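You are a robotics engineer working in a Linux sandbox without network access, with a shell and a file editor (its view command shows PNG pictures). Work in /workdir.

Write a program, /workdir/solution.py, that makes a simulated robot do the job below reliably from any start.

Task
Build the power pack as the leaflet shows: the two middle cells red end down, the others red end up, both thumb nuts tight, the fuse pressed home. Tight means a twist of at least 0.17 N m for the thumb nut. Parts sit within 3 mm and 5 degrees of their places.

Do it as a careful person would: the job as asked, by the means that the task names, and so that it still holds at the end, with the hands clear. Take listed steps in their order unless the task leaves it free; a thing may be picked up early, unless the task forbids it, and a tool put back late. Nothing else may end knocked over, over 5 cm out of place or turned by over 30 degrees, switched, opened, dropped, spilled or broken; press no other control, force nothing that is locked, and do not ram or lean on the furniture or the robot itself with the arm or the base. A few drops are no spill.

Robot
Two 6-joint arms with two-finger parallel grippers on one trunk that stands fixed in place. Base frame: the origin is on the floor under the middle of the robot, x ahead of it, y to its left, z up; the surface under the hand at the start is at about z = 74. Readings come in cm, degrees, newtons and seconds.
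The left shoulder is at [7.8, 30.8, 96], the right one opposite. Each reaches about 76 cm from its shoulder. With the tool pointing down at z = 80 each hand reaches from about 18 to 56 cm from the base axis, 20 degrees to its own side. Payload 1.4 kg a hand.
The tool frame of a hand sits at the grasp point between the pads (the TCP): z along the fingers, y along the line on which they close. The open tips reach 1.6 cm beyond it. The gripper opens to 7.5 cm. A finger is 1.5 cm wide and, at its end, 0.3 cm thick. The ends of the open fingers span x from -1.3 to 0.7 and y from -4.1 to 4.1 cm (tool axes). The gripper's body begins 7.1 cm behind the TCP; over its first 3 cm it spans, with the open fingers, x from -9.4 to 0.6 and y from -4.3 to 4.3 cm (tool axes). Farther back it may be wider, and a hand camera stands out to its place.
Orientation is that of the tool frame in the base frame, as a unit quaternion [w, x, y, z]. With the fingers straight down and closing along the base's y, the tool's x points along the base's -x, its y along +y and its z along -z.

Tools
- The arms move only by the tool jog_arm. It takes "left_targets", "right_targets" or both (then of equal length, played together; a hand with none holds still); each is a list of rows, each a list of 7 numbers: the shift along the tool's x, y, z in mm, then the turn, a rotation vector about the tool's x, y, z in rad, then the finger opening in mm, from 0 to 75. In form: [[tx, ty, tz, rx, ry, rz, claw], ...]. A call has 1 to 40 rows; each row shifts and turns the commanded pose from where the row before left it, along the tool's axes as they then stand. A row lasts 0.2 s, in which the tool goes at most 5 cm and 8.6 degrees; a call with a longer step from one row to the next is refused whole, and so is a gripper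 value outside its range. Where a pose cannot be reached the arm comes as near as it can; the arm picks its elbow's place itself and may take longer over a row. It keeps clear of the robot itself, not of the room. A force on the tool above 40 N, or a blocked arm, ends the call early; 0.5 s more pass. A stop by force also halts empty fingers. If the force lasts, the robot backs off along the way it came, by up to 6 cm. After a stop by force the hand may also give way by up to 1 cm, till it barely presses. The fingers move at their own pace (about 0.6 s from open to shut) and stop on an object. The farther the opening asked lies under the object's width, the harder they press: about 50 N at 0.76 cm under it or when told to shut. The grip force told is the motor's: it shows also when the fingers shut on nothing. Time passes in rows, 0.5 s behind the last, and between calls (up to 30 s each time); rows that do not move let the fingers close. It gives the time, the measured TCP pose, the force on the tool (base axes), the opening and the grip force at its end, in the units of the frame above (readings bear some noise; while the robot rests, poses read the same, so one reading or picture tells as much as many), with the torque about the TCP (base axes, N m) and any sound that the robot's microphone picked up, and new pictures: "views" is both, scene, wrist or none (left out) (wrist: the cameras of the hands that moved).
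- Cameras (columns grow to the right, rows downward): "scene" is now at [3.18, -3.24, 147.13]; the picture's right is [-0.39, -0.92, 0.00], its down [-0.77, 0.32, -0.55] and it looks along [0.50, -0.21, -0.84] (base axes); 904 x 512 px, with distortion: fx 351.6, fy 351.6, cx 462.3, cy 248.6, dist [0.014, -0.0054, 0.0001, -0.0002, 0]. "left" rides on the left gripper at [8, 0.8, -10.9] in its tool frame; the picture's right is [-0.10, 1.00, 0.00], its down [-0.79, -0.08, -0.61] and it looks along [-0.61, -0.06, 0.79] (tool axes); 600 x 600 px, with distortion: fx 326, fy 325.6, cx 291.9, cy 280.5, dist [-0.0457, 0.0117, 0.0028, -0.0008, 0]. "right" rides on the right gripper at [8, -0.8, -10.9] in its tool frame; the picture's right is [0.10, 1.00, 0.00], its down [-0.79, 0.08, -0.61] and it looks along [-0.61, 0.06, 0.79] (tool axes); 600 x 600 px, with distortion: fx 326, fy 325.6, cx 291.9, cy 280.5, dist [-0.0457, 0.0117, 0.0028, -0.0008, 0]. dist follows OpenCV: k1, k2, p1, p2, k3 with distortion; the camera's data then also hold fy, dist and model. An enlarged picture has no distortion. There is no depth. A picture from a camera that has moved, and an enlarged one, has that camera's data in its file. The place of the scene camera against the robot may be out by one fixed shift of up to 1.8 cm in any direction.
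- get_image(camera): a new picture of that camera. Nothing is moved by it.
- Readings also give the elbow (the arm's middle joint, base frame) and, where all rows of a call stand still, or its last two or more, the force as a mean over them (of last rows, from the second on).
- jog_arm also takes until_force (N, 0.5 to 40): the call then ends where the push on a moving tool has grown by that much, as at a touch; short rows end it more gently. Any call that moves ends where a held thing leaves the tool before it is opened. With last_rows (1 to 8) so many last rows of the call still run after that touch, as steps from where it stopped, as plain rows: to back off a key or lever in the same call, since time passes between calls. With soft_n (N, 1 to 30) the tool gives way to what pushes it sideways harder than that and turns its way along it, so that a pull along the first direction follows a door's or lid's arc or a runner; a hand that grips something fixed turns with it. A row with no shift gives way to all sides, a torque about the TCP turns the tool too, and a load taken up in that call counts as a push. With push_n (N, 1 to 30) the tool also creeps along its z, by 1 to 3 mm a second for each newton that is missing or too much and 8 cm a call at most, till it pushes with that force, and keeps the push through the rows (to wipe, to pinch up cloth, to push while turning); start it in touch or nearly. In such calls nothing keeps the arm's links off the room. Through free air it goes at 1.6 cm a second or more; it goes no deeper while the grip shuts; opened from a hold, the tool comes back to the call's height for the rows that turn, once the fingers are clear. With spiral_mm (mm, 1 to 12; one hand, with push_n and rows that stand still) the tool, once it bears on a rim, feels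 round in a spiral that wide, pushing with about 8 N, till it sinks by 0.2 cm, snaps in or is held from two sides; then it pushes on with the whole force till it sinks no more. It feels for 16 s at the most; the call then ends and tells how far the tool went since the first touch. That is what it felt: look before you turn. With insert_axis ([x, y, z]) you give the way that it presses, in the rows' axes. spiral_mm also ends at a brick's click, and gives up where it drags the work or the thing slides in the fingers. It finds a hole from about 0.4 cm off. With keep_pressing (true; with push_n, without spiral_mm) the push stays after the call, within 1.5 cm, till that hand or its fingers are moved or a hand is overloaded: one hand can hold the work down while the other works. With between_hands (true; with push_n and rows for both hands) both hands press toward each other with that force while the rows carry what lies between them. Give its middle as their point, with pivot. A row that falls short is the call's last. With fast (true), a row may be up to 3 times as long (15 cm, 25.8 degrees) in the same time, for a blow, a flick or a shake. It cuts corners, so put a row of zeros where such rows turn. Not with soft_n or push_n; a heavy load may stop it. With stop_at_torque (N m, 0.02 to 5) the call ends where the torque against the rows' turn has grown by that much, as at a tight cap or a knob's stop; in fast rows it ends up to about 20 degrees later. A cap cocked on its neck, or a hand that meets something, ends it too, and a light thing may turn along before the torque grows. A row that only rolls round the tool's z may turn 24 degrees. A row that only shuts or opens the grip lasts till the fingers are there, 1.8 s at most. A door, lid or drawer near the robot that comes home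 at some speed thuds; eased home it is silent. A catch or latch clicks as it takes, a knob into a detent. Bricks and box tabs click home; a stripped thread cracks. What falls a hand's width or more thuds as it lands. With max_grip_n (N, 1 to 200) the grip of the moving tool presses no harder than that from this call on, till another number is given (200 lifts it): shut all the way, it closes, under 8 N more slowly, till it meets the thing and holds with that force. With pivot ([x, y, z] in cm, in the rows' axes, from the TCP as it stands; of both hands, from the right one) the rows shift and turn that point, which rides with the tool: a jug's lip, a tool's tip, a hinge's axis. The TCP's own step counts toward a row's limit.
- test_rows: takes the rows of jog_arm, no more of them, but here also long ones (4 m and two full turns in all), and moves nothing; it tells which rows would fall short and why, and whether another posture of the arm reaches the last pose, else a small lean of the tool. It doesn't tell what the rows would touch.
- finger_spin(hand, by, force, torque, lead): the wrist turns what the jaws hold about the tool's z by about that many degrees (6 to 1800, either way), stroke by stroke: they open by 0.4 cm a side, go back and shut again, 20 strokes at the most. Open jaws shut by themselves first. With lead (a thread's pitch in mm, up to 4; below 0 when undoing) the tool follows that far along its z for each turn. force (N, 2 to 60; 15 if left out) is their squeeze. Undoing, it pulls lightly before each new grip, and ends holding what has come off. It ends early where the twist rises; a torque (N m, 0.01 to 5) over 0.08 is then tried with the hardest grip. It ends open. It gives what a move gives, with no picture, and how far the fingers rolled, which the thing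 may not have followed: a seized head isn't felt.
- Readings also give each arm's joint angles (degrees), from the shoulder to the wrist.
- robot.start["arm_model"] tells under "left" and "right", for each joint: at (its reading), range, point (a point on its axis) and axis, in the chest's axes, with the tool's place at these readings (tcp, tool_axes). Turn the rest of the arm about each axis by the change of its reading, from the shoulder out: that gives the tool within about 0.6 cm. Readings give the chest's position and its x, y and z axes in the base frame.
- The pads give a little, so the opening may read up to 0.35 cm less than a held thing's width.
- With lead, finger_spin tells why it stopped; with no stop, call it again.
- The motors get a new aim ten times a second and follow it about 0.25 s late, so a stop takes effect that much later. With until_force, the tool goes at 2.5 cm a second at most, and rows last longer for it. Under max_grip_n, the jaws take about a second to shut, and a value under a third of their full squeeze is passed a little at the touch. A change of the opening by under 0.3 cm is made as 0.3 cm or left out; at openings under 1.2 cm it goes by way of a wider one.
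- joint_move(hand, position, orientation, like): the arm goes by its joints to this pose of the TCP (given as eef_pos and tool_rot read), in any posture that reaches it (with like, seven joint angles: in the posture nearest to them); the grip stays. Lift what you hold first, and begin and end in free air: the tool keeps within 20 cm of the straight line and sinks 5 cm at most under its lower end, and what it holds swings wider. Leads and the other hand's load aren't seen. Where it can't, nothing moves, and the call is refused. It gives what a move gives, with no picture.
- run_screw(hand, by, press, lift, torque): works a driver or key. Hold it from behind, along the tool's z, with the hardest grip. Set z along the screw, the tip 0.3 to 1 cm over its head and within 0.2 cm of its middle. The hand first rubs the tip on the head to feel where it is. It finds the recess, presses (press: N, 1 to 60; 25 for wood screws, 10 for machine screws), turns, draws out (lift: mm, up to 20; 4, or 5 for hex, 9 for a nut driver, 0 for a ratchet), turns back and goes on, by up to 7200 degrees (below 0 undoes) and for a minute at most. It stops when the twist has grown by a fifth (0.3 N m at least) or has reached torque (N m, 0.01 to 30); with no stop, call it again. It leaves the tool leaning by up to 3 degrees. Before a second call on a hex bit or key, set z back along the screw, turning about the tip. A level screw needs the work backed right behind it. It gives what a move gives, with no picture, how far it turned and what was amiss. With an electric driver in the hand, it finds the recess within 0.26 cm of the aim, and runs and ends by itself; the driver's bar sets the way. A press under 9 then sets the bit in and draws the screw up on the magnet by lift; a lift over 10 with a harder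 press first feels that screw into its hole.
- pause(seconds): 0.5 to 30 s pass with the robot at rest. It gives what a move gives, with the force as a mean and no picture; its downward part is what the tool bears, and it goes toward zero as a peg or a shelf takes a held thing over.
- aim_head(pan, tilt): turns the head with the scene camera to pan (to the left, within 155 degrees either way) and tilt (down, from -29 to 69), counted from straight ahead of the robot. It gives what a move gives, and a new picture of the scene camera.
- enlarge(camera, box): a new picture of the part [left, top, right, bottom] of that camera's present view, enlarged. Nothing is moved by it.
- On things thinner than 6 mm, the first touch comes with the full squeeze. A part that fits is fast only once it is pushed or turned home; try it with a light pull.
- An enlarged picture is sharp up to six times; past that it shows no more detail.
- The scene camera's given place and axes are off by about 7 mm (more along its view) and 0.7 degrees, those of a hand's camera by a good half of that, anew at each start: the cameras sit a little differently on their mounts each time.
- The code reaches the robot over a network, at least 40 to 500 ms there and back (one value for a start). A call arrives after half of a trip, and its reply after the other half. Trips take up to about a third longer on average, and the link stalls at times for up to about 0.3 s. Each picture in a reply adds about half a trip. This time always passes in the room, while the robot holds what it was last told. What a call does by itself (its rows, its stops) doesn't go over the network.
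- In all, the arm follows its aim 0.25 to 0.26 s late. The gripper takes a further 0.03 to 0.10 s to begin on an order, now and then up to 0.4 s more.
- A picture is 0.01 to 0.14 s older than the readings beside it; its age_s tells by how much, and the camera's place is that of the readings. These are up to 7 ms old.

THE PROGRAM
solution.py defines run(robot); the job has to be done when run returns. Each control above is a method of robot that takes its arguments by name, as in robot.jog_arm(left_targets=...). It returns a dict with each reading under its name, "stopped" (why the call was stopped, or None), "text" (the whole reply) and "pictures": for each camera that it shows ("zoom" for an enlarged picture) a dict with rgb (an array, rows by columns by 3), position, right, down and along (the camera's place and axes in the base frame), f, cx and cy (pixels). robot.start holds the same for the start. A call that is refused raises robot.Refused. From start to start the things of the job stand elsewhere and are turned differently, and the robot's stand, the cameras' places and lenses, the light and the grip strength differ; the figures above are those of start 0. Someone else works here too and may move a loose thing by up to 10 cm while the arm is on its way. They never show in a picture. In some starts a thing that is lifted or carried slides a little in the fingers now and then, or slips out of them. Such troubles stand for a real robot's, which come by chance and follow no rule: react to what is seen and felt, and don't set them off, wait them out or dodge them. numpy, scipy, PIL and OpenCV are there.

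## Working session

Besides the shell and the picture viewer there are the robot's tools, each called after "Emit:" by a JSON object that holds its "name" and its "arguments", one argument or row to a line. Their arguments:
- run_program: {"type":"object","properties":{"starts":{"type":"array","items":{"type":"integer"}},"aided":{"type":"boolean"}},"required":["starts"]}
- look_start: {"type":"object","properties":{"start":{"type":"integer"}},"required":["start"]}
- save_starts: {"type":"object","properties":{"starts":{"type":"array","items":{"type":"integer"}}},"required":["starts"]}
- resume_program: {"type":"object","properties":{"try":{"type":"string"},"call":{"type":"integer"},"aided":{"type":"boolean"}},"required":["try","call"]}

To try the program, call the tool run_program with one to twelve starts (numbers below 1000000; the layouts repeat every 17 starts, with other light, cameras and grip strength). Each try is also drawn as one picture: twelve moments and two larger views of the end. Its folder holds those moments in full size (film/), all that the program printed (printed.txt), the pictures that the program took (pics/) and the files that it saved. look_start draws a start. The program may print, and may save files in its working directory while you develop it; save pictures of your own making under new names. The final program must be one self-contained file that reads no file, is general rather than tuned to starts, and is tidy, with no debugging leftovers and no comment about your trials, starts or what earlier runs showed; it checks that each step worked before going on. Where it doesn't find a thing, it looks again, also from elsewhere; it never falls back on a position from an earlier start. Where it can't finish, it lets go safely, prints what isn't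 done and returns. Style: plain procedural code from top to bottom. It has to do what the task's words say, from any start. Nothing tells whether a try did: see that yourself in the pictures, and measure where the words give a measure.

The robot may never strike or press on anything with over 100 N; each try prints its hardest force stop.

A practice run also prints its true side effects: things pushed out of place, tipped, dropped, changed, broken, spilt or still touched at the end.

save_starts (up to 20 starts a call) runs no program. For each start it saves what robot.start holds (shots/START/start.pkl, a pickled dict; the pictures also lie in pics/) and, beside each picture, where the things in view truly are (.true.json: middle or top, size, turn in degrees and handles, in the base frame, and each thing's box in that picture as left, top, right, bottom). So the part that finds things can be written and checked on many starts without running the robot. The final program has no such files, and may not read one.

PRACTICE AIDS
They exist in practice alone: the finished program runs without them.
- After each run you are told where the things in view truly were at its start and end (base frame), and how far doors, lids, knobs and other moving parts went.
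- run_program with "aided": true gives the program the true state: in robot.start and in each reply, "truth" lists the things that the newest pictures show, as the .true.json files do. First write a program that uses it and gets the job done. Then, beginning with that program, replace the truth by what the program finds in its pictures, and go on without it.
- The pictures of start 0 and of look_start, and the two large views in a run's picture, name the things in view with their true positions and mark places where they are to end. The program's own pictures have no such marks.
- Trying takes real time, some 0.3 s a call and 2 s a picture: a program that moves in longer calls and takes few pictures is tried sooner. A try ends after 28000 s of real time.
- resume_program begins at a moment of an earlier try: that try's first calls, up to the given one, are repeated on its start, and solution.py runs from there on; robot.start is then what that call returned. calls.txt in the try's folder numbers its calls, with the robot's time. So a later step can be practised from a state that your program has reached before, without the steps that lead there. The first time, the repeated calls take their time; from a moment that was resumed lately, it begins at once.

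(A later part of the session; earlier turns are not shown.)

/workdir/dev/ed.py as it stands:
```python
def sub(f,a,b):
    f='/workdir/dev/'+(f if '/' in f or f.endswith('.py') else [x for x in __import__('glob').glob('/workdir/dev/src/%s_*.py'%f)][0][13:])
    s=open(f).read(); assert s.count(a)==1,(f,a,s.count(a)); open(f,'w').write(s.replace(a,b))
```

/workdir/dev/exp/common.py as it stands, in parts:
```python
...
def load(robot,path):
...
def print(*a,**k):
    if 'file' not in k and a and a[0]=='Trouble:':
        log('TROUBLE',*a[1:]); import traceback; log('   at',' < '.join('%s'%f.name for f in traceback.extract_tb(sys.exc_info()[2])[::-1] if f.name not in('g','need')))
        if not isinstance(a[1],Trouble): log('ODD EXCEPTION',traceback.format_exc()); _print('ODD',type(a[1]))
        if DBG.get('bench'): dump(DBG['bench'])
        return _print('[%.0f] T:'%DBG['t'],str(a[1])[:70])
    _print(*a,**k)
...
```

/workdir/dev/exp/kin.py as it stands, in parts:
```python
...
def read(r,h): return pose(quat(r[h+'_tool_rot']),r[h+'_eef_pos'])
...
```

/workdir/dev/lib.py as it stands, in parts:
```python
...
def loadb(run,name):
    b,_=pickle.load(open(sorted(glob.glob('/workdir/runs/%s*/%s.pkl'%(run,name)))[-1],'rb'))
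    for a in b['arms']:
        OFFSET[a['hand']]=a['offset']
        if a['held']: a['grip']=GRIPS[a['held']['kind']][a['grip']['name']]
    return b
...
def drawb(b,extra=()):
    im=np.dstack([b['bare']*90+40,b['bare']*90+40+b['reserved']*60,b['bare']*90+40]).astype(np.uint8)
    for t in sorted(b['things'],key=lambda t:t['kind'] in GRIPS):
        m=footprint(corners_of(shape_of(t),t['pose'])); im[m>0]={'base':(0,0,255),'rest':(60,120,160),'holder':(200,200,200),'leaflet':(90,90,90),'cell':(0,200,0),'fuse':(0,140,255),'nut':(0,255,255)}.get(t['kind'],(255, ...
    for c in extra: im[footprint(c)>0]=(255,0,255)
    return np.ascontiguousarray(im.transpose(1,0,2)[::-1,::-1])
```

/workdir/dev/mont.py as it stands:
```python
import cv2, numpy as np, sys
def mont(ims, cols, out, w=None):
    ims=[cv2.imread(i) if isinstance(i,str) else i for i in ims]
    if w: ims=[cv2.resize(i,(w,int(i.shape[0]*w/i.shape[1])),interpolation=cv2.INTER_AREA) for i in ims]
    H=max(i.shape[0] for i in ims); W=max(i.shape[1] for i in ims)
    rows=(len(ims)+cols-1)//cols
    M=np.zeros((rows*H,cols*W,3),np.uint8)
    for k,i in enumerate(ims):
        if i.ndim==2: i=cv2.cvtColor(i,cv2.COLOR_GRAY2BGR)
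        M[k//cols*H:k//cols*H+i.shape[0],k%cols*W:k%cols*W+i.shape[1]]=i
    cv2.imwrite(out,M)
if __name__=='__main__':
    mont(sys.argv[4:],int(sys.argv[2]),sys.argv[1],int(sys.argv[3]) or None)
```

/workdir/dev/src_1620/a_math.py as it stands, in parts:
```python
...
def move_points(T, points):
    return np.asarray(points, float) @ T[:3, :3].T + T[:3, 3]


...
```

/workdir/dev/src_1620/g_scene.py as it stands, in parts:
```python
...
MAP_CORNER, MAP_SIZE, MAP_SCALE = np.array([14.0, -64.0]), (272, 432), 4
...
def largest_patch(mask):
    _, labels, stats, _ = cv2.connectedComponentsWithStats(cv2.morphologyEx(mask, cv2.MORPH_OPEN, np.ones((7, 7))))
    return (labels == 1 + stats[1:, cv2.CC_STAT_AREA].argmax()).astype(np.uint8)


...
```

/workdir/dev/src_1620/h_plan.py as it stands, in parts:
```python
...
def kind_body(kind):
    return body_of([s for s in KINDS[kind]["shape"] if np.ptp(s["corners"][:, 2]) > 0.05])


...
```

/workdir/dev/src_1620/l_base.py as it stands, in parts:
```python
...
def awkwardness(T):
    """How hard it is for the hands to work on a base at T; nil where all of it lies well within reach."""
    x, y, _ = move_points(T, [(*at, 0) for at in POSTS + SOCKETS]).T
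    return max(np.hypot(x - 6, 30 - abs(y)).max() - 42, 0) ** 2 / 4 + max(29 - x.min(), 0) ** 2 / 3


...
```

```bash
cd /workdir/dev; cat src/l_base.py; cat lib.py
```

```text
# ----------------------------------------------------------------------------- drawing the base near

TOLLS = dict.fromkeys(GRIPS, 1) | {"board": 2.5, "frame": 1.5}


def awkwardness(T):
    """How hard it is for the hands to work on a base at T; nil where all of it lies well within reach."""
    x, y, _ = move_points(T, [(*at, 0) for at in POSTS + SOCKETS]).T
    return max(np.hypot(x - 6, 30 - abs(y)).max() - 42, 0) ** 2 / 4 + max(29 - x.min(), 0) ** 2 / 3


def slide_path(A, B):
    d = difference(A, B)
    n = int(max(np.linalg.norm(d[:3]) / 1.5, np.degrees(abs(d[5])) / 8)) + 1
    return [nudge(A, d * k / n) for k in range(n + 1)]


def plan_slide(bench):
    """The base's poses on the way to the best place for the work, and the parts that lie in that way."""
    start, things = bench["base"]["pose"], standing(bench, pack(bench))
    rim = np.argwhere(cv2.morphologyEx(bench["bare"], cv2.MORPH_GRADIENT, np.ones((2, 2))))[::3, ::-1] / MAP_SCALE + MAP_CORNER
    clouds = [move_points(thing["pose"], kind_body(thing["kind"])["points"])[::3, :2] for thing in things] + [rim]
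    points, firsts = np.concatenate(clouds), np.cumsum([0] + [len(cloud) for cloud in clouds[:-1]])
    tolls = np.array([t.get("toll", TOLLS.get(t["kind"], 99)) for t in things] + [99])

    def gaps(T):
        return np.minimum.reduceat((abs((points - T[:2, 3]) @ T[:2, :2]) - BASE[0]["corners"].max(0)[:2]).max(1), firsts)

    options, at_start = [], gaps(start)
    for x, y, turn in itertools.product(np.arange(29, 46, 1.5), np.arange(-24, 25, 1.5), (0, -12, 12, -25, 25, -45, 45, -70, 70)):
        T = pose(rz(turn) @ start[:3, :3], (x, y, start[2, 3]))
        options.append((awkwardness(T) + 1.2 + np.linalg.norm(T[:3, 3] - start[:3, 3]) / 20 + (turn / 40) ** 2, T))
    best = (awkwardness(start), [], [])
    for cost, T in sorted(options, key=lambda option: option[0]):
        if cost >= best[0]:
            break
        path = slide_path(start, T)
        hit = np.any([gaps(P) < np.minimum(1.4, at_start - 0.3 + 0.12 * k) for k, P in enumerate(path)], axis=0)
        hit |= gaps(T) < np.where(tolls < 99, 2.0, 0)
        if cost + tolls[hit].sum() < best[0]:
            best = (cost + tolls[hit].sum(), path, [thing for thing, bad in zip(things, hit) if bad])
    return best[1:]


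def slide_base(bench, path):
    """Takes the base by a post and slides it over the table, as far along a path as one grip will go."""
    base, around, options = bench["base"], obstacles(bench, pack(bench)), []
    for hand, grip in itertools.product(SIDE, GRIPS["base"]):
        plan = stance(hand, "base", base["pose"], grip, obstacles(bench), 2.0, 8)
        poses = [T @ grip["tool"] for T in path] if plan else []
        poses = list(itertools.takewhile(lambda T: room(hand, T) > 3 and gap(hand_at(T, 3), around) > 0.8, poses))
        while poses and room(hand, lifted(poses[-1], 8, -poses[-1][:3, 2])) < 1:
            poses.pop()
        if len(poses) > 1:
            options.append((plan["cost"] + strain(min(room(hand, T) for T in poses)) + 3 * (len(path) - len(poses)), plan, len(poses)))
    need(options, "no hand can draw the base nearer")
    _, plan, count = min(options, key=lambda option: option[0])
    arm, grip = bench["arms"][plan["hand"] == "left"], plan["grip"]
    arm["claw"] = grip["width"] + 2.0
    bench["tried"].append(grip)
    travel(bench, arm, lifted(plan["tool"], 8, plan["up"]))
    see_pack(bench, close_look(bench, arm, [base], 2.0), 2.0)
    grasp(arm, base, grip, base["pose"] @ grip["tool"], plan["up"], 8)
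    end = pose(path[count - 1][:3, :3] @ path[0][:3, :3].T @ base["pose"][:3, :3], np.r_[path[count - 1][:2, 3], base["pose"][2, 3]])
    joints = [inverse(arm["hand"], T @ inv(arm["hold"])) for T in slide_path(base["pose"], end)[1:]]
    stopped = drive(arm, paced(arm, [q for q in joints if q is not None], 4), free=False)
    set_base(bench, level(tool(arm) @ arm["hold"]))
    release(arm, -tool(arm)[:3, 2], 8, 2.0)
    see_pack(bench, close_look(bench, arm, [base], 3.0), 3.0)
    need(not stopped, "the base does not slide")


def shut_in(bench, T):
    """The loose parts that the finished pack at T would keep the hands from."""
    built = [body_at(step["kind"], T @ step["seat"]) for step in STEPS[:-1]] + [body_at("base", T)]
    near = [thing for thing in standing(bench, pack(bench)) if thing["kind"] in GRIPS and "toll" not in thing
            and np.linalg.norm(thing["pose"][:2, 3] - T[:2, 3]) < 20]
    picks = [best_pick(thing["kind"], thing["pose"], obstacles(bench, [thing] + pack(bench)) + built) for thing in near]
    return [thing for thing, pick in zip(near, picks) if not pick]


def last_job(bench, kind, T):
    """The job of the last part of a kind, with the base at T."""
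    step = [step for step in STEPS if step["kind"] == kind][-1]
    return make_job(bench, kind, T @ step["seat"], step["rise"])


def set_aside(bench, parts, T):
    """Moves one of these parts to where it is not in the way, and at hand for a base at T.

    If there is no room for any of them, they are to be shunned."""
    picks = [(best_pick(part["kind"], part["pose"], obstacles(bench, [part]), hands=[hand]), part) for part in parts for hand in SIDE]
    options = []
    for plan, part in sorted((pick for pick in picks if pick[0]), key=lambda pick: pick[0]["total"]):
        if not options or part is options[0][2]:
            job = last_job(bench, part["kind"], T)
            put = best_rest(bench, part, plan["hand"], plan["grip"], job, (ROOMY, SCANT))
            options += [(plan["total"] + put["total"], plan, part, job)] if put else []
    if options:
        _, plan, part, job = min(options, key=lambda option: option[0])
        pick_up(bench, part, plan)
        if holder(bench):
            put_down(bench, holder(bench), job)
    else:
        for part in parts:
            part["toll"] = 99


def ready_base(bench):
    """Brings the base to where the hands can work on it, after clearing the way."""
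    if not holder(bench):
        hunt(bench, PARTS)
    for _ in range(14):
        path, parts = plan_slide(bench)
        end = (path or [bench["base"]["pose"]])[-1]
        bench["reserved"] *= 0
        for T, margin in [(T, 1.4) for T in path] + [(end, 2.0)]:
            footprint(move_points(T, prism(outline_box(8.15 + margin, 4.43 + margin), 0, 1, "none", step=9)["corners"]), bench["reserved"])
        parts = parts or shut_in(bench, end)
        if holder(bench):
            put_down(bench, holder(bench), last_job(bench, holder(bench)["held"]["kind"], end))
        elif parts:
            set_aside(bench, parts, end)
        elif path:
            slide_base(bench, path)
        else:
            return
    raise Trouble("the base does not get within reach")
import glob,pickle,sys,time,os,json
for _f in sorted(glob.glob('/workdir/dev/src/*.py')): exec(compile(open(_f).read(),_f,'exec'))
np.set_printoptions(precision=2,suppress=True,linewidth=200)
sys.path.insert(0,'/workdir/dev')
from mont import mont
def overlay(pic,items,others=(),crop=True,scale=1,gamma=0.8):
    im=(255*(np.clip(pic['image'],0,255)/255)**gamma).astype(np.uint8)[...,::-1].copy()
    if scale!=1: im=cv2.resize(im,None,fx=scale,fy=scale,interpolation=cv2.INTER_CUBIC)
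    U=[]
    for k,(shape,T) in enumerate(items):
        p,o,c,b=contour(shape,T,others); uv=(project(pic,move_points(T,p))+.5)*scale-.5; U.append(uv)
        for u in uv:
            if abs(u).max()<5000: cv2.circle(im,(int(u[0]*16),int(u[1]*16)),12,[(255,0,255),(0,255,255),(255,255,0)][k%3],-1,cv2.LINE_AA,4)
    if crop and sum(len(u) for u in U):
        U=np.concatenate(U); a=np.maximum(U.min(0)-25,0).astype(int); b=(U.max(0)+25).astype(int)
        if (b-a).min()>10 and a[0]<im.shape[1]-10 and a[1]<im.shape[0]-10: im=im[a[1]:b[1],a[0]:b[0]]
    return im
def undist(p,zoom=1.5,box=None):
    h,w=p['rgb'].shape[:2]; K=np.array([[p['f'],0,p['cx']],[0,p['fy'],p['cy']],[0,0,1]]); K2=K.copy(); K2[1,1]=p['f']; K2[:2]*=zoom
    m=cv2.initUndistortRectifyMap(K,np.array(p['dist']),None,K2,(int(w*zoom),int(h*zoom)),cv2.CV_32FC1)
    return dict(p,rgb=cv2.remap(p['rgb'],*m,cv2.INTER_CUBIC),f=K2[0,0],cx=K2[0,2],cy=K2[1,2])
def loadb(run,name):
    b,_=pickle.load(open(sorted(glob.glob('/workdir/runs/%s*/%s.pkl'%(run,name)))[-1],'rb'))
    for a in b['arms']:
        OFFSET[a['hand']]=a['offset']
        if a['held']: a['grip']=GRIPS[a['held']['kind']][a['grip']['name']]
    return b
def readpic(f):
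    j=json.load(open(f[:-4]+'.json')); j=j.get('camera_data',j)
    return dict(j,rgb=cv2.imread(f)[...,::-1].copy(),f=j.get('f',j.get('fx')))
class Replay:
    def __init__(s,run,k=0):
        fs=sorted(glob.glob(sorted(glob.glob('/workdir/runs/%s*'%run))[-1]+'/pics/*.png')); i=[n for n,f in enumerate(fs) if 'scene' in f and '/000' not in f][k]; s.fs=fs[i:]
    def aim_head(s,**k): return dict(pictures=dict(scene=readpic(s.fs.pop(0))))
    def enlarge(s,**k): return dict(pictures=dict(zoom=readpic(s.fs.pop(0))))
def loadd(name):
    b,_=pickle.load(open('/tmp/dry/%s.pkl'%name,'rb'))
    for a in b['arms']:
        OFFSET[a['hand']]=a['offset']
        if a['held']: a['grip']=GRIPS[a['held']['kind']][a['grip']['name']]
    return b
def drawb(b,extra=()):
    im=np.dstack([b['bare']*90+40,b['bare']*90+40+b['reserved']*60,b['bare']*90+40]).astype(np.uint8)
    for t in sorted(b['things'],key=lambda t:t['kind'] in GRIPS):
        m=footprint(corners_of(shape_of(t),t['pose'])); im[m>0]={'base':(0,0,255),'rest':(60,120,160),'holder':(200,200,200),'leaflet':(90,90,90),'cell':(0,200,0),'fuse':(0,140,255),'nut':(0,255,255)}.get(t['kind'],(255,200,100))
    for c in extra: im[footprint(c)>0]=(255,0,255)
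    return np.ascontiguousarray(im.transpose(1,0,2)[::-1,::-1])
```

```bash
cd /workdir/dev; cat > t_holes.py <<'E'
exec(open('lib.py').read())
fs=sorted(glob.glob('/workdir/runs/05[3-7]*/s0.pkl'))
tiles=[]
for f in fs:
    b,_=pickle.load(open(f,'rb'))
    n,lab,st,c=cv2.connectedComponentsWithStats(1-b['bare'],connectivity=4)
    hs=[(int(st[k,4]),(c[k]/4+MAP_CORNER).round().tolist()) for k in range(1,n) if st[k,4]<3000]
    print(f.split('/')[-2],round(awkwardness(b['base']['pose']),1),hs)
    im=drawb(b); cv2.putText(im,f.split('/')[-2][4:],(5,20),0,.6,(255,255,255),1); tiles.append(cv2.resize(im,None,fx=.7,fy=.7,interpolation=cv2.INTER_AREA))
while len(tiles)%5: tiles.append(tiles[0]*0)
cv2.imwrite('a.png',np.vstack([np.hstack(tiles[i:i+5]) for i in range(0,len(tiles),5)]))
E
OMP_NUM_THREADS=1 python3 t_holes.py
```

```text
054_start28 102.8 [(377, [75.0, -54.0]), (623, [75.0, 42.0])]
054_start29 20.9 [(41, [81.0, -55.0]), (1136, [72.0, 42.0])]
054_start30 38.3 [(1865, [59.0, -62.0]), (20, [80.0, -61.0])]
054_start33 62.4 [(289, [31.0, -63.0]), (32, [81.0, -57.0])]
055_start100 100.8 [(570, [74.0, 43.0])]
055_start102 33.8 [(2575, [60.0, -56.0]), (431, [63.0, 30.0]), (11, [80.0, 38.0]), (552, [74.0, 42.0])]
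055_start103 26.0 [(691, [62.0, -63.0])]
055_start104 27.8 [(195, [28.0, 4.0])]
055_start105 26.6 [(1898, [58.0, -60.0]), (22, [78.0, -59.0])]
055_start106 92.1 [(273, [35.0, -63.0]), (1524, [57.0, -56.0]), (583, [73.0, -53.0]), (278, [73.0, 43.0])]
056_start107 98.5 [(2152, [58.0, -58.0]), (1168, [76.0, 41.0])]
056_start108 37.8 [(64, [56.0, 28.0]), (705, [75.0, 42.0])]
056_start109 36.6 [(91, [54.0, -63.0]), (1532, [55.0, -57.0]), (333, [70.0, -54.0]), (16, [81.0, -53.0])]
056_start110 21.7 [(167, [32.0, -63.0]), (24, [81.0, -56.0]), (1332, [73.0, 41.0])]
057_start2011 102.2 [(1312, [53.0, -58.0]), (264, [70.0, -56.0]), (24, [79.0, -56.0]), (1, [74.0, -29.0]), (1, [73.0, -29.0]), (1, [73.0, -29.0]), (1390, [76.0, 40.0])]
057_start2012 37.2 [(51, [56.0, 28.0]), (657, [75.0, 42.0])]
057_start2013 36.6 [(2368, [59.0, -56.0]), (1, [78.0, -17.0]), (1, [78.0, -17.0]), (1, [78.0, -16.0]), (1, [76.0, -15.0]), (4, [75.0, -15.0]), (1, [75.0, -14.0]), (4, [74.0, -14.0]), (1, [74.0, -14.0]), (4, [73.0, -13.0]), (1, [73.0, -13.0]), (1, [72.0, -13.0]), (2, [72.0, -12.0]), (1, [72.0, -12.0]), (3, [42.0, -4.0])]
057_start2014 21.7 [(5, [81.0, -56.0]), (1313, [73.0, 41.0])]
057_start2015 0.4 [(2803, [49.0, -57.0]), (14, [62.0, 37.0]), (1, [61.0, 38.0])]
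057_start2016 109.6 [(746, [75.0, 42.0])]
057_start2017 104.9 [(2222, [58.0, -56.0]), (4, [76.0, -58.0]), (12, [82.0, -53.0]), (23, [80.0, 38.0]), (706, [75.0, 42.0])]
057_start2018 20.4 [(238, [32.0, -63.0]), (38, [81.0, -55.0]), (1168, [72.0, 42.0])]
057_start2019 38.1 [(2128, [58.0, -62.0]), (61, [80.0, -61.0])]
057_start2020 0.0 [(107, [19.0, 4.0])]
057_start2021 98.0 [(16, [53.0, 29.0]), (488, [74.0, 43.0])]
057_start2022 62.5 [(391, [32.0, -63.0]), (2506, [55.0, -58.0]), (38, [80.0, -57.0])]
```

```bash
cd /workdir/dev; cat src/j_build.py src/k_nut.py
```

```text
# ----------------------------------------------------------------------------- the leaflet's steps
# For each part: its seat on the base, how far above that it first touches, how high it is brought in,
# and for a close fit, how far from its middle that fit lies. A nut's seat is where its thread begins to bite.

def make_step(name, kind, at, entry, rise, span=None, R=None):
    return dict(name=name, kind=kind, seat=pose(R, at), entry=entry, rise=rise, span=span)


STEPS = [make_step("middle cell %d" % (k + 1), "cell", (*at, 7.75), 1.35, 7.5, R=OVERTURNED) for k, at in enumerate(SOCKETS[:2])]
STEPS += [make_step("outer cell %d" % (k + 1), "cell", (*at, 1.25), 1.35, 7.5) for k, at in enumerate(SOCKETS[2:])]
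STEPS += [make_step("spacer frame", "frame", (0, 0, 6.22), 3.65, 5.2, POST),
          make_step("wide cap", "wide cap", (-COLUMN / 2, 0, 7.1), 0.65, 3.8, 3),
          make_step("narrow cap", "narrow cap", (COLUMN, 0, 7.1), 0.65, 3.8, 3),
          make_step("board", "board", (0, 0, 7.05), 2.85, 4.4, POST)]
STEPS += [make_step("thumb nut %d" % (k + 1), "nut", (*at, 9.25), 0.62, 2.9, 0.1) for k, at in enumerate(POSTS)]
STEPS += [make_step("fuse", "fuse", (0, 0, 8.85), 1.07, 3.4, 1.3)]
SHIFTS = [(0, 0)] * 2 + [r * rz(turn)[:2, 0] for r in (0.08, 0.15) for turn in (0, 180, 90, 270, 45, 225)]


def loose(bench, kind):
    return [thing for thing in standing(bench) if thing["kind"] == kind and "seat" not in thing]


def holder(bench):
    """The arm that holds something, or None."""
    return next((arm for arm in bench["arms"] if arm["held"]), None)


def strays(bench):
    """The loose parts that lie on the base or lean over it."""
    back, size = inv(bench["base"]["pose"]), BASE[0]["corners"].max(0)[:2] - 0.3
    return [part for part in standing(bench, pack(bench))
            if part.get("askew") and (abs(body_at(part["kind"], back @ part["pose"])["points"][:, :2]) < size).all(1).any()]


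def take(bench, parts, job, shunned=()):
    """Picks up the handiest of these parts, a fallen one first. One that is hemmed in is drawn into the open, or its neighbour is taken."""
    picks = [(best_pick(part["kind"], part["pose"], obstacles(bench, [part]), job if job["kind"] == part["kind"] else None), part)
             for part in parts]
    plan, part = min(picks, key=lambda pick: pick[0]["total"] - 20 * pick[1].get("fallen", 0) if pick[0] else np.inf)
    kind, cost = part["kind"], plan["cost"] if plan else np.inf
    bearable = {"nut": 4, "board": 4, "cell": np.inf if part["pose"][2, 2] ** 2 > 0.5 else 99}.get(kind, 2.3)
    easing = cost > bearable and plan_drag(bench, part, cost - 1.2)
    if easing:
        drag(bench, part, *easing)
    elif plan:
        pick_up(bench, part, plan)
    else:
        neighbours = [thing for thing in standing(bench, [*parts, *shunned, *pack(bench)]) if thing["kind"] in PARTS
                      and gap(body_at(kind, part["pose"]), [body_at(thing["kind"], thing["pose"])], 6) < 5]
        need(neighbours, "no %s can be picked up" % kind)
        bench["reserved"] |= cv2.dilate(footprint(corners_of(shape_of(part), part["pose"])), np.ones((25, 25)))
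        take(bench, neighbours, job, [*parts, *shunned])


def fetch(bench, step):
    """Gets a part for a step into a grip from which it can be seated. Gives the arm and its seating."""
    kind = step["kind"]
    if not holder(bench) and not loose(bench, kind):
        hunt(bench, [kind])
    job = make_job(bench, kind, bench["base"]["pose"] @ step["seat"], step["rise"], strays(bench))
    need(job["seatings"], "no hand can reach the place of the %s" % step["name"])
    for _ in range(10):
        arm = holder(bench)
        wanted = arm and arm["held"]["kind"] == kind and not strays(bench)
        way = wanted and onward(job, arm["hand"], arm["grip"])
        if way and "meeting" in way:
            hand_over(bench, arm, way["meeting"])
        elif way:
            return arm, way
        elif arm:
            put_down(bench, arm, job if wanted else None)
        else:
            need(strays(bench) or loose(bench, kind), "no %s is to be found" % kind)
            take(bench, strays(bench) or loose(bench, kind), job)
    raise Trouble("the %s does not get into a grip that fits its place" % kind)


def height_over(bench, arm, seat):
    return (inv(bench["base"]["pose"]) @ tool(arm) @ arm["hold"])[2, 3] - seat[2, 3]


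def over(bench, arm, seat, height, shift=(0, 0)):
    """The tool's pose that has the held part at this height over its seat."""
    return bench["base"]["pose"] @ pose(p=(*shift, height)) @ seat @ inv(arm["hold"])


def sight(bench, arm, reach=0.0):
    """Measures the held part and the pack in one picture."""
    picture = close_look(bench, arm, [arm["held"], bench["base"]], 0.5 + reach)
    check_hold(bench, arm, picture)
    see_pack(bench, picture, reach)


def bring(bench, arm, step, seating):
    """Brings the held part over its seat, looking past it at the pack on the way. Gives the seat that suits the grip."""
    seat = min(likenesses(step["kind"], step["seat"], 5),
               key=lambda A: np.linalg.norm(difference(bench["base"]["pose"] @ A, seating["part"])[3:]))
    aside = 8 if step["kind"] in ("frame", "wide cap", "board") else 0
    views = [over(bench, arm, seat, step["rise"]) @ pose(p=(0, y, 0)) for y in (-aside, aside)]
    travel(bench, arm, max(views, key=lambda T: room(arm["hand"], T) - 0.01 * T[0, 3]))
    sight(bench, arm, 2.0)
    need(gap(hand_at(over(bench, arm, seat, 0), arm["width"] + 0.4), obstacles(bench)) > -0.1,
         "the %s has slid too far in the fingers" % step["kind"])
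    glide(arm, over(bench, arm, seat, step["rise"]))
    return seat


def enter(bench, arm, step, seat, shift):
    """Lines the held part up just over where it first touches, and lowers it a little. Tells whether it went in."""
    entry = step["entry"]
    if step["span"]:
        hover(arm, over(bench, arm, seat, entry, shift), 0.6)
        for tries in range(7):
            sight(bench, arm)
            goal = over(bench, arm, seat, entry, shift) @ arm["hold"]
            if not trim(arm, goal, step["span"], 0.055 + 0.008 * tries):
                break
        dip(arm, goal, 0.8)
    else:
        glide(arm, over(bench, arm, seat, entry + 0.5, shift))
        sight(bench, arm)
        glide(arm, over(bench, arm, seat, entry - 0.7, shift), 3, free=False)
    return height_over(bench, arm, seat) < entry - 0.27


def sink(bench, arm, seat):
    """Lowers a part that has gone in, stage by stage. Tells whether it got down to its seat."""
    start = height_over(bench, arm, seat)
    for height in np.linspace(start, -0.25, max(int(start / 1.1), 0) + 2)[1:]:
        glide(arm, over(bench, arm, seat, height), 3, free=False)
        if height_over(bench, arm, seat) > height + 0.55:
            return False
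    return True


def push_home(bench, arm, seat):
    """Pushes the fuse in, ever harder once its blades have found the slot. Tells whether they have."""
    goal = inverse(arm["hand"], lifted(tool(arm), -height_over(bench, arm, seat)))
    for force in (2, 10, 18, 27):
        drive(arm, between(arm["q"], goal, 4), free=False, press=force)
        if height_over(bench, arm, seat) > 0.85:
            break
    drive(arm, [arm["q"]], free=False)
    return height_over(bench, arm, seat) < 0.85


def tamp(bench, arm, part, T, force):
    """Presses with the shut fingertips on the middle of a part that sits too high, at T."""
    corners = corners_of(shape_of(part), T)
    tips = tips_on(tool(arm)[:3, :3], np.r_[T[:2, 3], corners[:, 2].max()])
    opening = arm["claw"]
    set_fingers(arm, 0)
    glide(arm, lifted(tips, 1.2))
    for share in (0, 0.35, 0.7, 1):
        drive(arm, between(arm["q"], inverse(arm["hand"], lifted(tips, -0.4)), 4), free=False, press=share * force)
    drive(arm, [arm["q"]], free=False)
    lift(arm, 3.0)
    set_fingers(arm, opening)


def seat_error(bench, arm, part):
    """How far a part on the pack lies from its seat: along the base's axes in cm, and its tilt in degrees."""
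    picture = close_look(bench, arm, [bench["base"], part], 1.0)
    see_pack(bench, picture, 1.0)
    T, score = track(picture, shape_of(part), part["pose"], (0,), 0.8, company(bench, [part]), (0.5, 0.5, 0.5, 3, 3, 5), slack=0.15)
    if score < 0.4:
        forget(bench, part)
        raise Trouble("the %s is not seen in its place" % part["kind"])
    if part["kind"] == "board":
        T = true_side(picture, "board", T, company(bench, [part]))
    tilt = np.degrees(np.linalg.norm(difference(part["pose"], T)[3:6 if KINDS[part["kind"]]["period"] else 5]))
    return (inv(bench["base"]["pose"]) @ T)[:3, 3] - part["seat"][:3, 3], tilt, T


def place_part(bench, step):
    """Fetches a step's part, puts it in its place and lets go."""
    arm, seating = fetch(bench, step)
    part, seat = arm["held"], bring(bench, arm, step, seating)
    arm["snap_heard"] = False
    for shift in SHIFTS:
        entered = enter(bench, arm, step, seat, shift)
        if push_home(bench, arm, seat) if step["kind"] == "fuse" else entered and sink(bench, arm, seat):
            break
        lift(arm, max(step["entry"] + 0.6 - height_over(bench, arm, seat), 0.8), speed=4)
    else:
        raise Trouble("the %s does not go into its place" % step["name"])
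    part.update(seat=seat, step=step["name"])
    set_base(bench, bench["base"]["pose"])
    release(arm, UP, 4.0, 1.0)
    return arm


def part_of(bench, step):
    """The part that has been put in the place of a step, or None."""
    return next((thing for thing in mounted(bench) if thing["step"] == step["name"]), None)


def note_fallen_in(bench, step):
    """Takes a part that has fallen right into the place of a step for the part of that step."""
    for part, seat in itertools.product(loose(bench, step["kind"]), likenesses(step["kind"], step["seat"], 5)):
        off = difference(bench["base"]["pose"] @ seat, part["pose"])
        if part.get("fallen") and (abs(off) < (0.6, 0.6, 1.2, 0.15, 0.15, 0.1)).all() and not part_of(bench, step):
            part.update(seat=seat, step=step["name"], fallen=False, pose=bench["base"]["pose"] @ seat)


def stand_over(bench, step):
    """Brings a hand over the part that is in the place of a step. Gives the arm."""
    part = part_of(bench, step)
    seatings = make_job(bench, step["kind"], part["pose"], min(step["rise"], 4.0), [part])["seatings"]
    need(seatings, "no hand can reach the place of the %s" % step["name"])
    arm = bench["arms"][seatings[0]["hand"] == "left"]
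    arm.update(claw=seatings[0]["grip"]["width"] + 1.0, snap_heard=False)
    travel(bench, arm, lifted(seatings[0]["tool"], min(step["rise"], 4.0)))
    return arm


def seat_part(bench, step):
    """Puts a step's part in its place unless it is there, and looks whether it sits right."""
    note_fallen_in(bench, step)
    arm = stand_over(bench, step) if part_of(bench, step) else place_part(bench, step)
    part = part_of(bench, step)
    shift, tilt, T = seat_error(bench, arm, part)
    slack, is_fuse = 0.55 if step["kind"] == "cell" else 0.3, step["kind"] == "fuse"
    if (shift[2] > slack or is_fuse and not arm["snap_heard"]) and np.hypot(*shift[:2]) < slack and step["kind"] != "nut":
        tamp(bench, arm, part, T, 27 if is_fuse else 5)
        shift, tilt, T = seat_error(bench, arm, part)
    lowest = -0.45 if step["kind"] == "nut" else -np.inf  # a nut that is upside down slides down its rod
    if np.hypot(*shift[:2]) > slack + 0.05 or not lowest < shift[2] < slack + 0.1 or tilt > 6:
        del part["seat"]
        part.update(pose=T, askew=True, fallen=False)
        raise Trouble("the %s does not sit right" % step["name"])


# ----------------------------------------------------------------------------- screwing a nut down
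# The pack stands loose on the table. While a nut is wrung tight, the hand bears down on it, or the pack would turn along.

PITCH, NUT_HOME, SNUG, TIGHT = 0.1, 8.65, 0.125, 0.28


def on_nut(nut, turn, height=0.0):
    """The tool's pose on a nut that sits on its rod, turned clockwise by turn."""
    return nut["pose"] @ pose(pointing(-turn), (0, 0, 0.62 + TIP + height))


def stroke_ends(bench, hand, nut, margin=6):
    """The first and the last turn of the longest stroke that a hand can make round a nut, by margin inside the joints' limits."""
    around, poses = obstacles(bench, pack(bench)), {turn: on_nut(nut, turn) for turn in range(0, 360, 4)}
    rolls = sorted((inverse(hand, T)[5], turn) for turn, T in poses.items()
                   if min(room(hand, lifted(T, z)) for z in (0, 2.5)) > margin and gap(hand_at(T, 4), around) > 1)
    rolls = np.reshape(rolls, (-1, 2))
    turns = max(np.split(rolls[:, 1], np.flatnonzero(np.diff(rolls[:, 0]) > 9) + 1), key=len)
    return turns[:1].sum() + np.array([0, 4 * max(len(turns) - 1, 0)])


def swing(arm, nut, turns, heights=(0,), press=0.0):
    """Rolls the hand round a nut from one turn to another, through a series of heights.

    While it presses on the nut it goes slowly, so as not to drag the pack about."""
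    n = int(abs(turns[1] - turns[0]) / (7.2 if press else 15)) + 3
    pace = np.minimum(1, np.minimum(np.arange(n) + 1, np.arange(n)[::-1] + 0.7) / 2.5)
    path = [inverse(arm["hand"], on_nut(nut, np.interp(s, (0, 1), turns), np.interp(s, np.linspace(0, 1, len(heights)), heights)))
            for s in np.cumsum(pace) / pace.sum()]
    need(all(q is not None for q in path), "the nut is out of the %s arm's reach" % arm["hand"])
    stopped = drive(arm, path, fast=not press, free=not press, press=press)
    need(not stopped, "the hand on the nut was stopped: %s" % stopped)


def turn_of(arm, nut, ends):
    """How far round a nut the hand stands, counted like the ends of its stroke."""
    R = (inv(on_nut(nut, ends.mean())) @ tool(arm))[:3, :3]
    return ends.mean() + np.degrees(np.arctan2(R[1, 0], R[0, 0]))


def see_nut(bench, arm, nut, swung=0):
    """Measures the pose of the pack, which may have swung round the nut by so many degrees, and the nut's height on its rod."""
    picture, shape = close_look(bench, arm, [bench["base"], nut], 0.7), pack_shape(bench)
    fits, others = [], in_sight(picture, nut["pose"], 15, company(bench, pack(bench)))
    for turn in range(0, int(swung), 7):
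        T = nut["pose"] @ pose(rz(-turn)) @ inv(nut["pose"]) @ bench["base"]["pose"]
        fits.append(fit(picture, shape, T, nut["pose"], (0.4, 0.4, 0.15, 0.5, 0.5, 4), others))
        if fits[-1][1] > 0.62:
            break
    if fits:
        set_base(bench, max(fits, key=lambda f: f[1])[0])
    see_pack(bench, picture, 1.5)
    others = in_sight(picture, nut["pose"], 2, company(bench, [nut]))
    starts = [lifted(nut["pose"], NUT_HOME + height - nut["seat"][2, 3]) for height in (0.05, 0.3, 0.55)]
    T, score = max((fit(picture, NUT, A, A, (0.05, 0.05, 0.2, 0.5, 0.5, 0.5), others, (0.2,)) for A in starts), key=lambda f: f[1])
    need(score > 0.4, "the nut is not seen on its rod")
    nut.update(seat=lifted(nut["seat"], T[2, 3] - nut["pose"][2, 3]), pose=lifted(nut["pose"], T[2, 3] - nut["pose"][2, 3]))


def is_tight(twists):
    """Whether the twists that were felt since a nut got snug show it to be tight."""
    return len(twists) > 2 and np.mean(twists[-2:]) > TIGHT or len(twists) > 9 and np.mean(twists[-6:]) > TIGHT - 0.06


def screw_on(arm, nut, ends):
    """Turns the gripped nut to the end of the stroke, or till it is tight: the nearer to its seat, the shorter the steps."""
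    turn, twists, press = ends[0], nut["twists"], 6
    while turn < ends[1] and not is_tight(twists) and len(twists) < 13 and arm["width"] > 1.9:
        while twists and press < 26:
            press += 10
            swing(arm, nut, (turn, turn), press=press)
        left = nut["seat"][2, 3] - NUT_HOME - PITCH * (turn - ends[0]) / 360
        last, turn = turn, min(turn + (4 if twists else max(30, 360 * (left - 0.2) / PITCH)), ends[1])
        swing(arm, nut, (last, turn), press=press)
        twists.append(arm["reply"][arm["hand"] + "_ft_torque"][2])
        if np.mean(twists[-3:]) < SNUG:
            twists.clear()
            press = 6


def tighten(bench, step):
    """Screws a step's nut down till it is tight, and looks whether it is down."""
    if not part_of(bench, step):
        seat_part(bench, step)
    nut = part_of(bench, step)
    nut["twists"] = nut.get("twists", [])[-3:]
    strokes = {hand: np.mean([np.ptp(stroke_ends(bench, hand, nut, margin)) for margin in (6, 9)]) for hand in SIDE}
    arm = max(bench["arms"], key=lambda a: strokes[a["hand"]] - np.linalg.norm(tool(a) - nut["pose"]))
    ends, arm["claw"] = stroke_ends(bench, arm["hand"], nut), 3.9
    need(np.ptp(ends) > 40, "no hand has room to turn the nut")
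    travel(bench, arm, on_nut(nut, ends[0], 2.5))
    see_nut(bench, arm, nut)
    for _ in range(int(3600 / np.ptp(ends)) + 4):
        if is_tight(nut["twists"]) or len(nut["twists"]) > 12:
            break
        ends = stroke_ends(bench, arm["hand"], nut)
        for _ in range(2):
            miss = difference(tool(arm), on_nut(nut, ends[0]))
            if np.linalg.norm(miss[:3]) > 0.27 or abs(miss[5]) > 0.1:
                swing(arm, nut, (turn_of(arm, nut, ends), ends[0]), (max(miss[2], 0.6), 0.5, 0))
        set_fingers(arm, 0)
        need(arm["width"] > 1.9, "the fingers did not shut on the nut")
        try:
            screw_on(arm, nut, ends)
        finally:
            drive(arm, [arm["q"]], 1, free=False)
            arm["claw"] = 3.9
        turn = turn_of(arm, nut, ends)
        swing(arm, nut, (turn, ends[0]), (0.2, 0.5, 0.5, 0.5, 0.5, 0))
        see_nut(bench, arm, nut, turn - ends[0] + 8)
    lift(arm, 2.5)
    need(is_tight(nut["twists"]), "the nut does not get tight")
    need(nut["seat"][2, 3] < NUT_HOME + 0.33, "the nut has jammed before it is down")
```

View /workdir/dev/a.png

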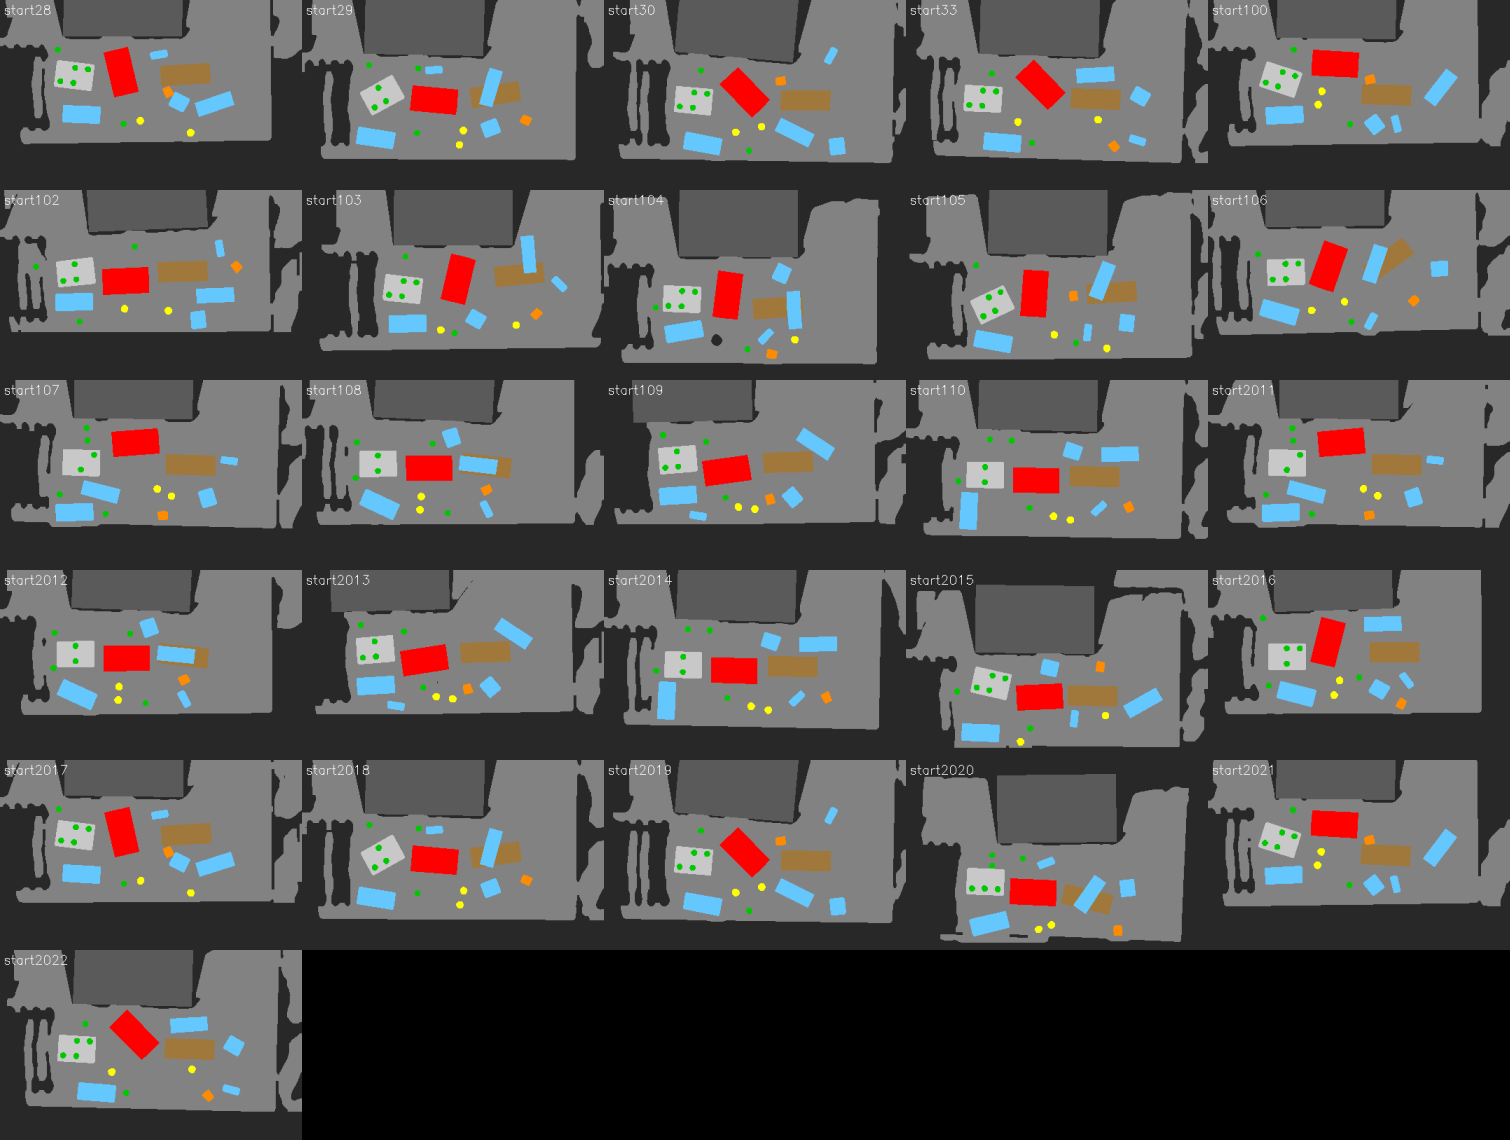

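```bash
cd /workdir/dev; grep -n '"bare"\|"table"\]' src/*.py; PYTHONPATH=. python3 - <<'E'
from ed import sub
sub('g','''def table_top(picture):''','''def without_holes(mask, area):
    """A map with those of its holes filled that are smaller than an area."""
    _, labels, stats, _ = cv2.connectedComponentsWithStats(1 - mask, connectivity=4)
    return mask | (stats[labels, cv2.CC_STAT_AREA] < area * MAP_SCALE ** 2)


def table_top(picture):''')
sub('g','''    bench["bare"] = largest_patch(cv2.medianBlur(bare, 7) * table)''','''    bench["bare"] = without_holes(largest_patch(cv2.medianBlur(bare, 7) * table), 2)''')
sub('l','''    rim = np.argwhere(cv2.morphologyEx(bench["bare"], cv2.MORPH_GRADIENT, np.ones((2, 2))))[::3, ::-1] / MAP_SCALE + MAP_CORNER
    clouds = [move_points(thing["pose"], kind_body(thing["kind"])["points"])[::3, :2] for thing in things] + [rim]
''','''    clouds = [move_points(thing["pose"], kind_body(thing["kind"])["points"])[::3, :2] for thing in things]
    clouds += [rim_of(without_holes(bench["bare"], 20)), rim_of(bench["table"])]
''')
sub('l','''for t in things] + [99])''','''for t in things] + [6, 99])''')
sub('l','''np.where(tolls < 99, 2.0, 0)''','''np.where(tolls < 6, 2.0, 0)''')
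sub('l','''def plan_slide(bench):
    """The base's poses on the way to the best place for the work, and the parts that lie in that way."""
''','''def rim_of(mask):
    return np.argwhere(cv2.morphologyEx(mask, cv2.MORPH_GRADIENT, np.ones((2, 2))))[::3, ::-1] / MAP_SCALE + MAP_CORNER


def plan_slide(bench):
    """The base's poses on the way to the best place for the work, and the parts that lie in that way.

    A way costs a toll for each thing in it, for ground that was not seen to be bare, and for the table's edge."""
''')
E
cat > t_slide.py <<'E'
exec(open('lib.py').read())
import re
old={}
src=''.join(open(f).read() for f in sorted(glob.glob('/workdir/dev/src_1620/*.py'))); exec(src,old)
for f in sorted(glob.glob('/workdir/runs/05[4-7]*/s0.pkl')):
    r=f.split('/')[-2]; b=loadb(r,'s0')
    o=[]
    for fn in (old['plan_slide'],plan_slide):
        p,parts=fn(b); e=(p or [b['base']['pose']])[-1]; o.append((e[:2,3].round(1).tolist(),round(awkwardness(e),1),[t['kind'] for t in parts]))
    print(r,o[0],'same' if o[0]==o[1] else o[1])
E
OMP_NUM_THREADS=1 python3 t_slide.py
```

```text
src/g_scene.py:234:    bench["table"] = table
src/g_scene.py:240:    bench["bare"] = largest_patch(cv2.medianBlur(bare, 7) * table)
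src/g_scene.py:252:            found = spot(picture, kind, bench["things"], bench["table"], lack(bench, kind))
src/h_plan.py:197:    taken = 1 - bench["bare"]
src/l_base.py:23:    rim = np.argwhere(cv2.morphologyEx(bench["bare"], cv2.MORPH_GRADIENT, np.ones((2, 2))))[::3, ::-1] / MAP_SCALE + MAP_CORNER
src/m_run.py:62:        flat = spot(wide, kind, things, bench["table"], lack(bench, kind), least=0.7)
src/m_run.py:64:        for place in [T[:3, 3] for T in flat] + odd_places(wide, kind, things, bench["table"])[:lack(bench, kind) + 1]:
054_start28 ([41.0, -12.0], np.float64(1.3), ['wide cap', 'nut']) same
054_start29 ([33.5, 0.0], 0.0, ['cell']) same
054_start30 ([38.0, -7.5], np.float64(0.9), ['nut', 'nut']) same
054_start33 ([36.5, -7.5], np.float64(0.4), []) same
055_start100 ([39.5, 4.5], np.float64(1.9), ['frame', 'nut', 'nut']) same
055_start102 ([38.0, -4.5], np.float64(0.9), ['nut']) same
055_start103 ([41.0, -16.5], np.float64(0.0), ['wide cap']) same
055_start104 ([36.5, -1.5], np.float64(1.9), []) ([33.5, 0.0], np.float64(0.6), [])
055_start105 ([36.5, -3.0], np.float64(0.4), []) same
055_start106 ([38.0, -1.5], np.float64(1.3), ['cell', 'nut', 'nut']) same
056_start107 ([38.0, -6.0], np.float64(0.4), ['board', 'fuse', 'nut']) same
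056_start108 ([36.5, -4.5], np.float64(0.2), ['cell', 'nut', 'nut']) same
056_start109 ([38.0, -7.5], 0.0, ['cell', 'fuse', 'nut', 'nut']) same
056_start110 ([35.0, -1.5], np.float64(0.0), ['cell', 'nut']) same
057_start2011 ([39.5, -4.5], np.float64(1.8), ['board', 'nut']) same
057_start2012 ([36.5, -4.5], np.float64(0.2), ['cell', 'nut', 'nut']) same
057_start2013 ([49.6, 0.2], np.float64(36.6), []) ([38.0, -7.5], 0.0, ['cell', 'fuse', 'nut', 'nut'])
057_start2014 ([35.0, -1.5], np.float64(0.0), ['cell', 'nut']) same
057_start2015 ([36.5, -3.9], np.float64(0.4), []) same
057_start2016 ([41.0, -13.5], np.float64(0.7), ['wide cap', 'cell', 'nut']) same
057_start2017 ([41.0, -10.5], np.float64(2.3), ['wide cap', 'nut']) ([41.0, -15.0], np.float64(0.2), ['wide cap', 'fuse', 'nut'])
057_start2018 ([35.0, -1.5], np.float64(0.0), ['cell']) same
057_start2019 ([38.0, -7.5], np.float64(0.9), ['nut', 'nut']) same
057_start2020 ([34.6, -1.5], 0.0, []) same
057_start2021 ([36.5, 0.0], np.float64(1.0), ['cell', 'nut', 'nut']) same
057_start2022 ([36.5, -7.5], np.float64(0.4), []) same
```

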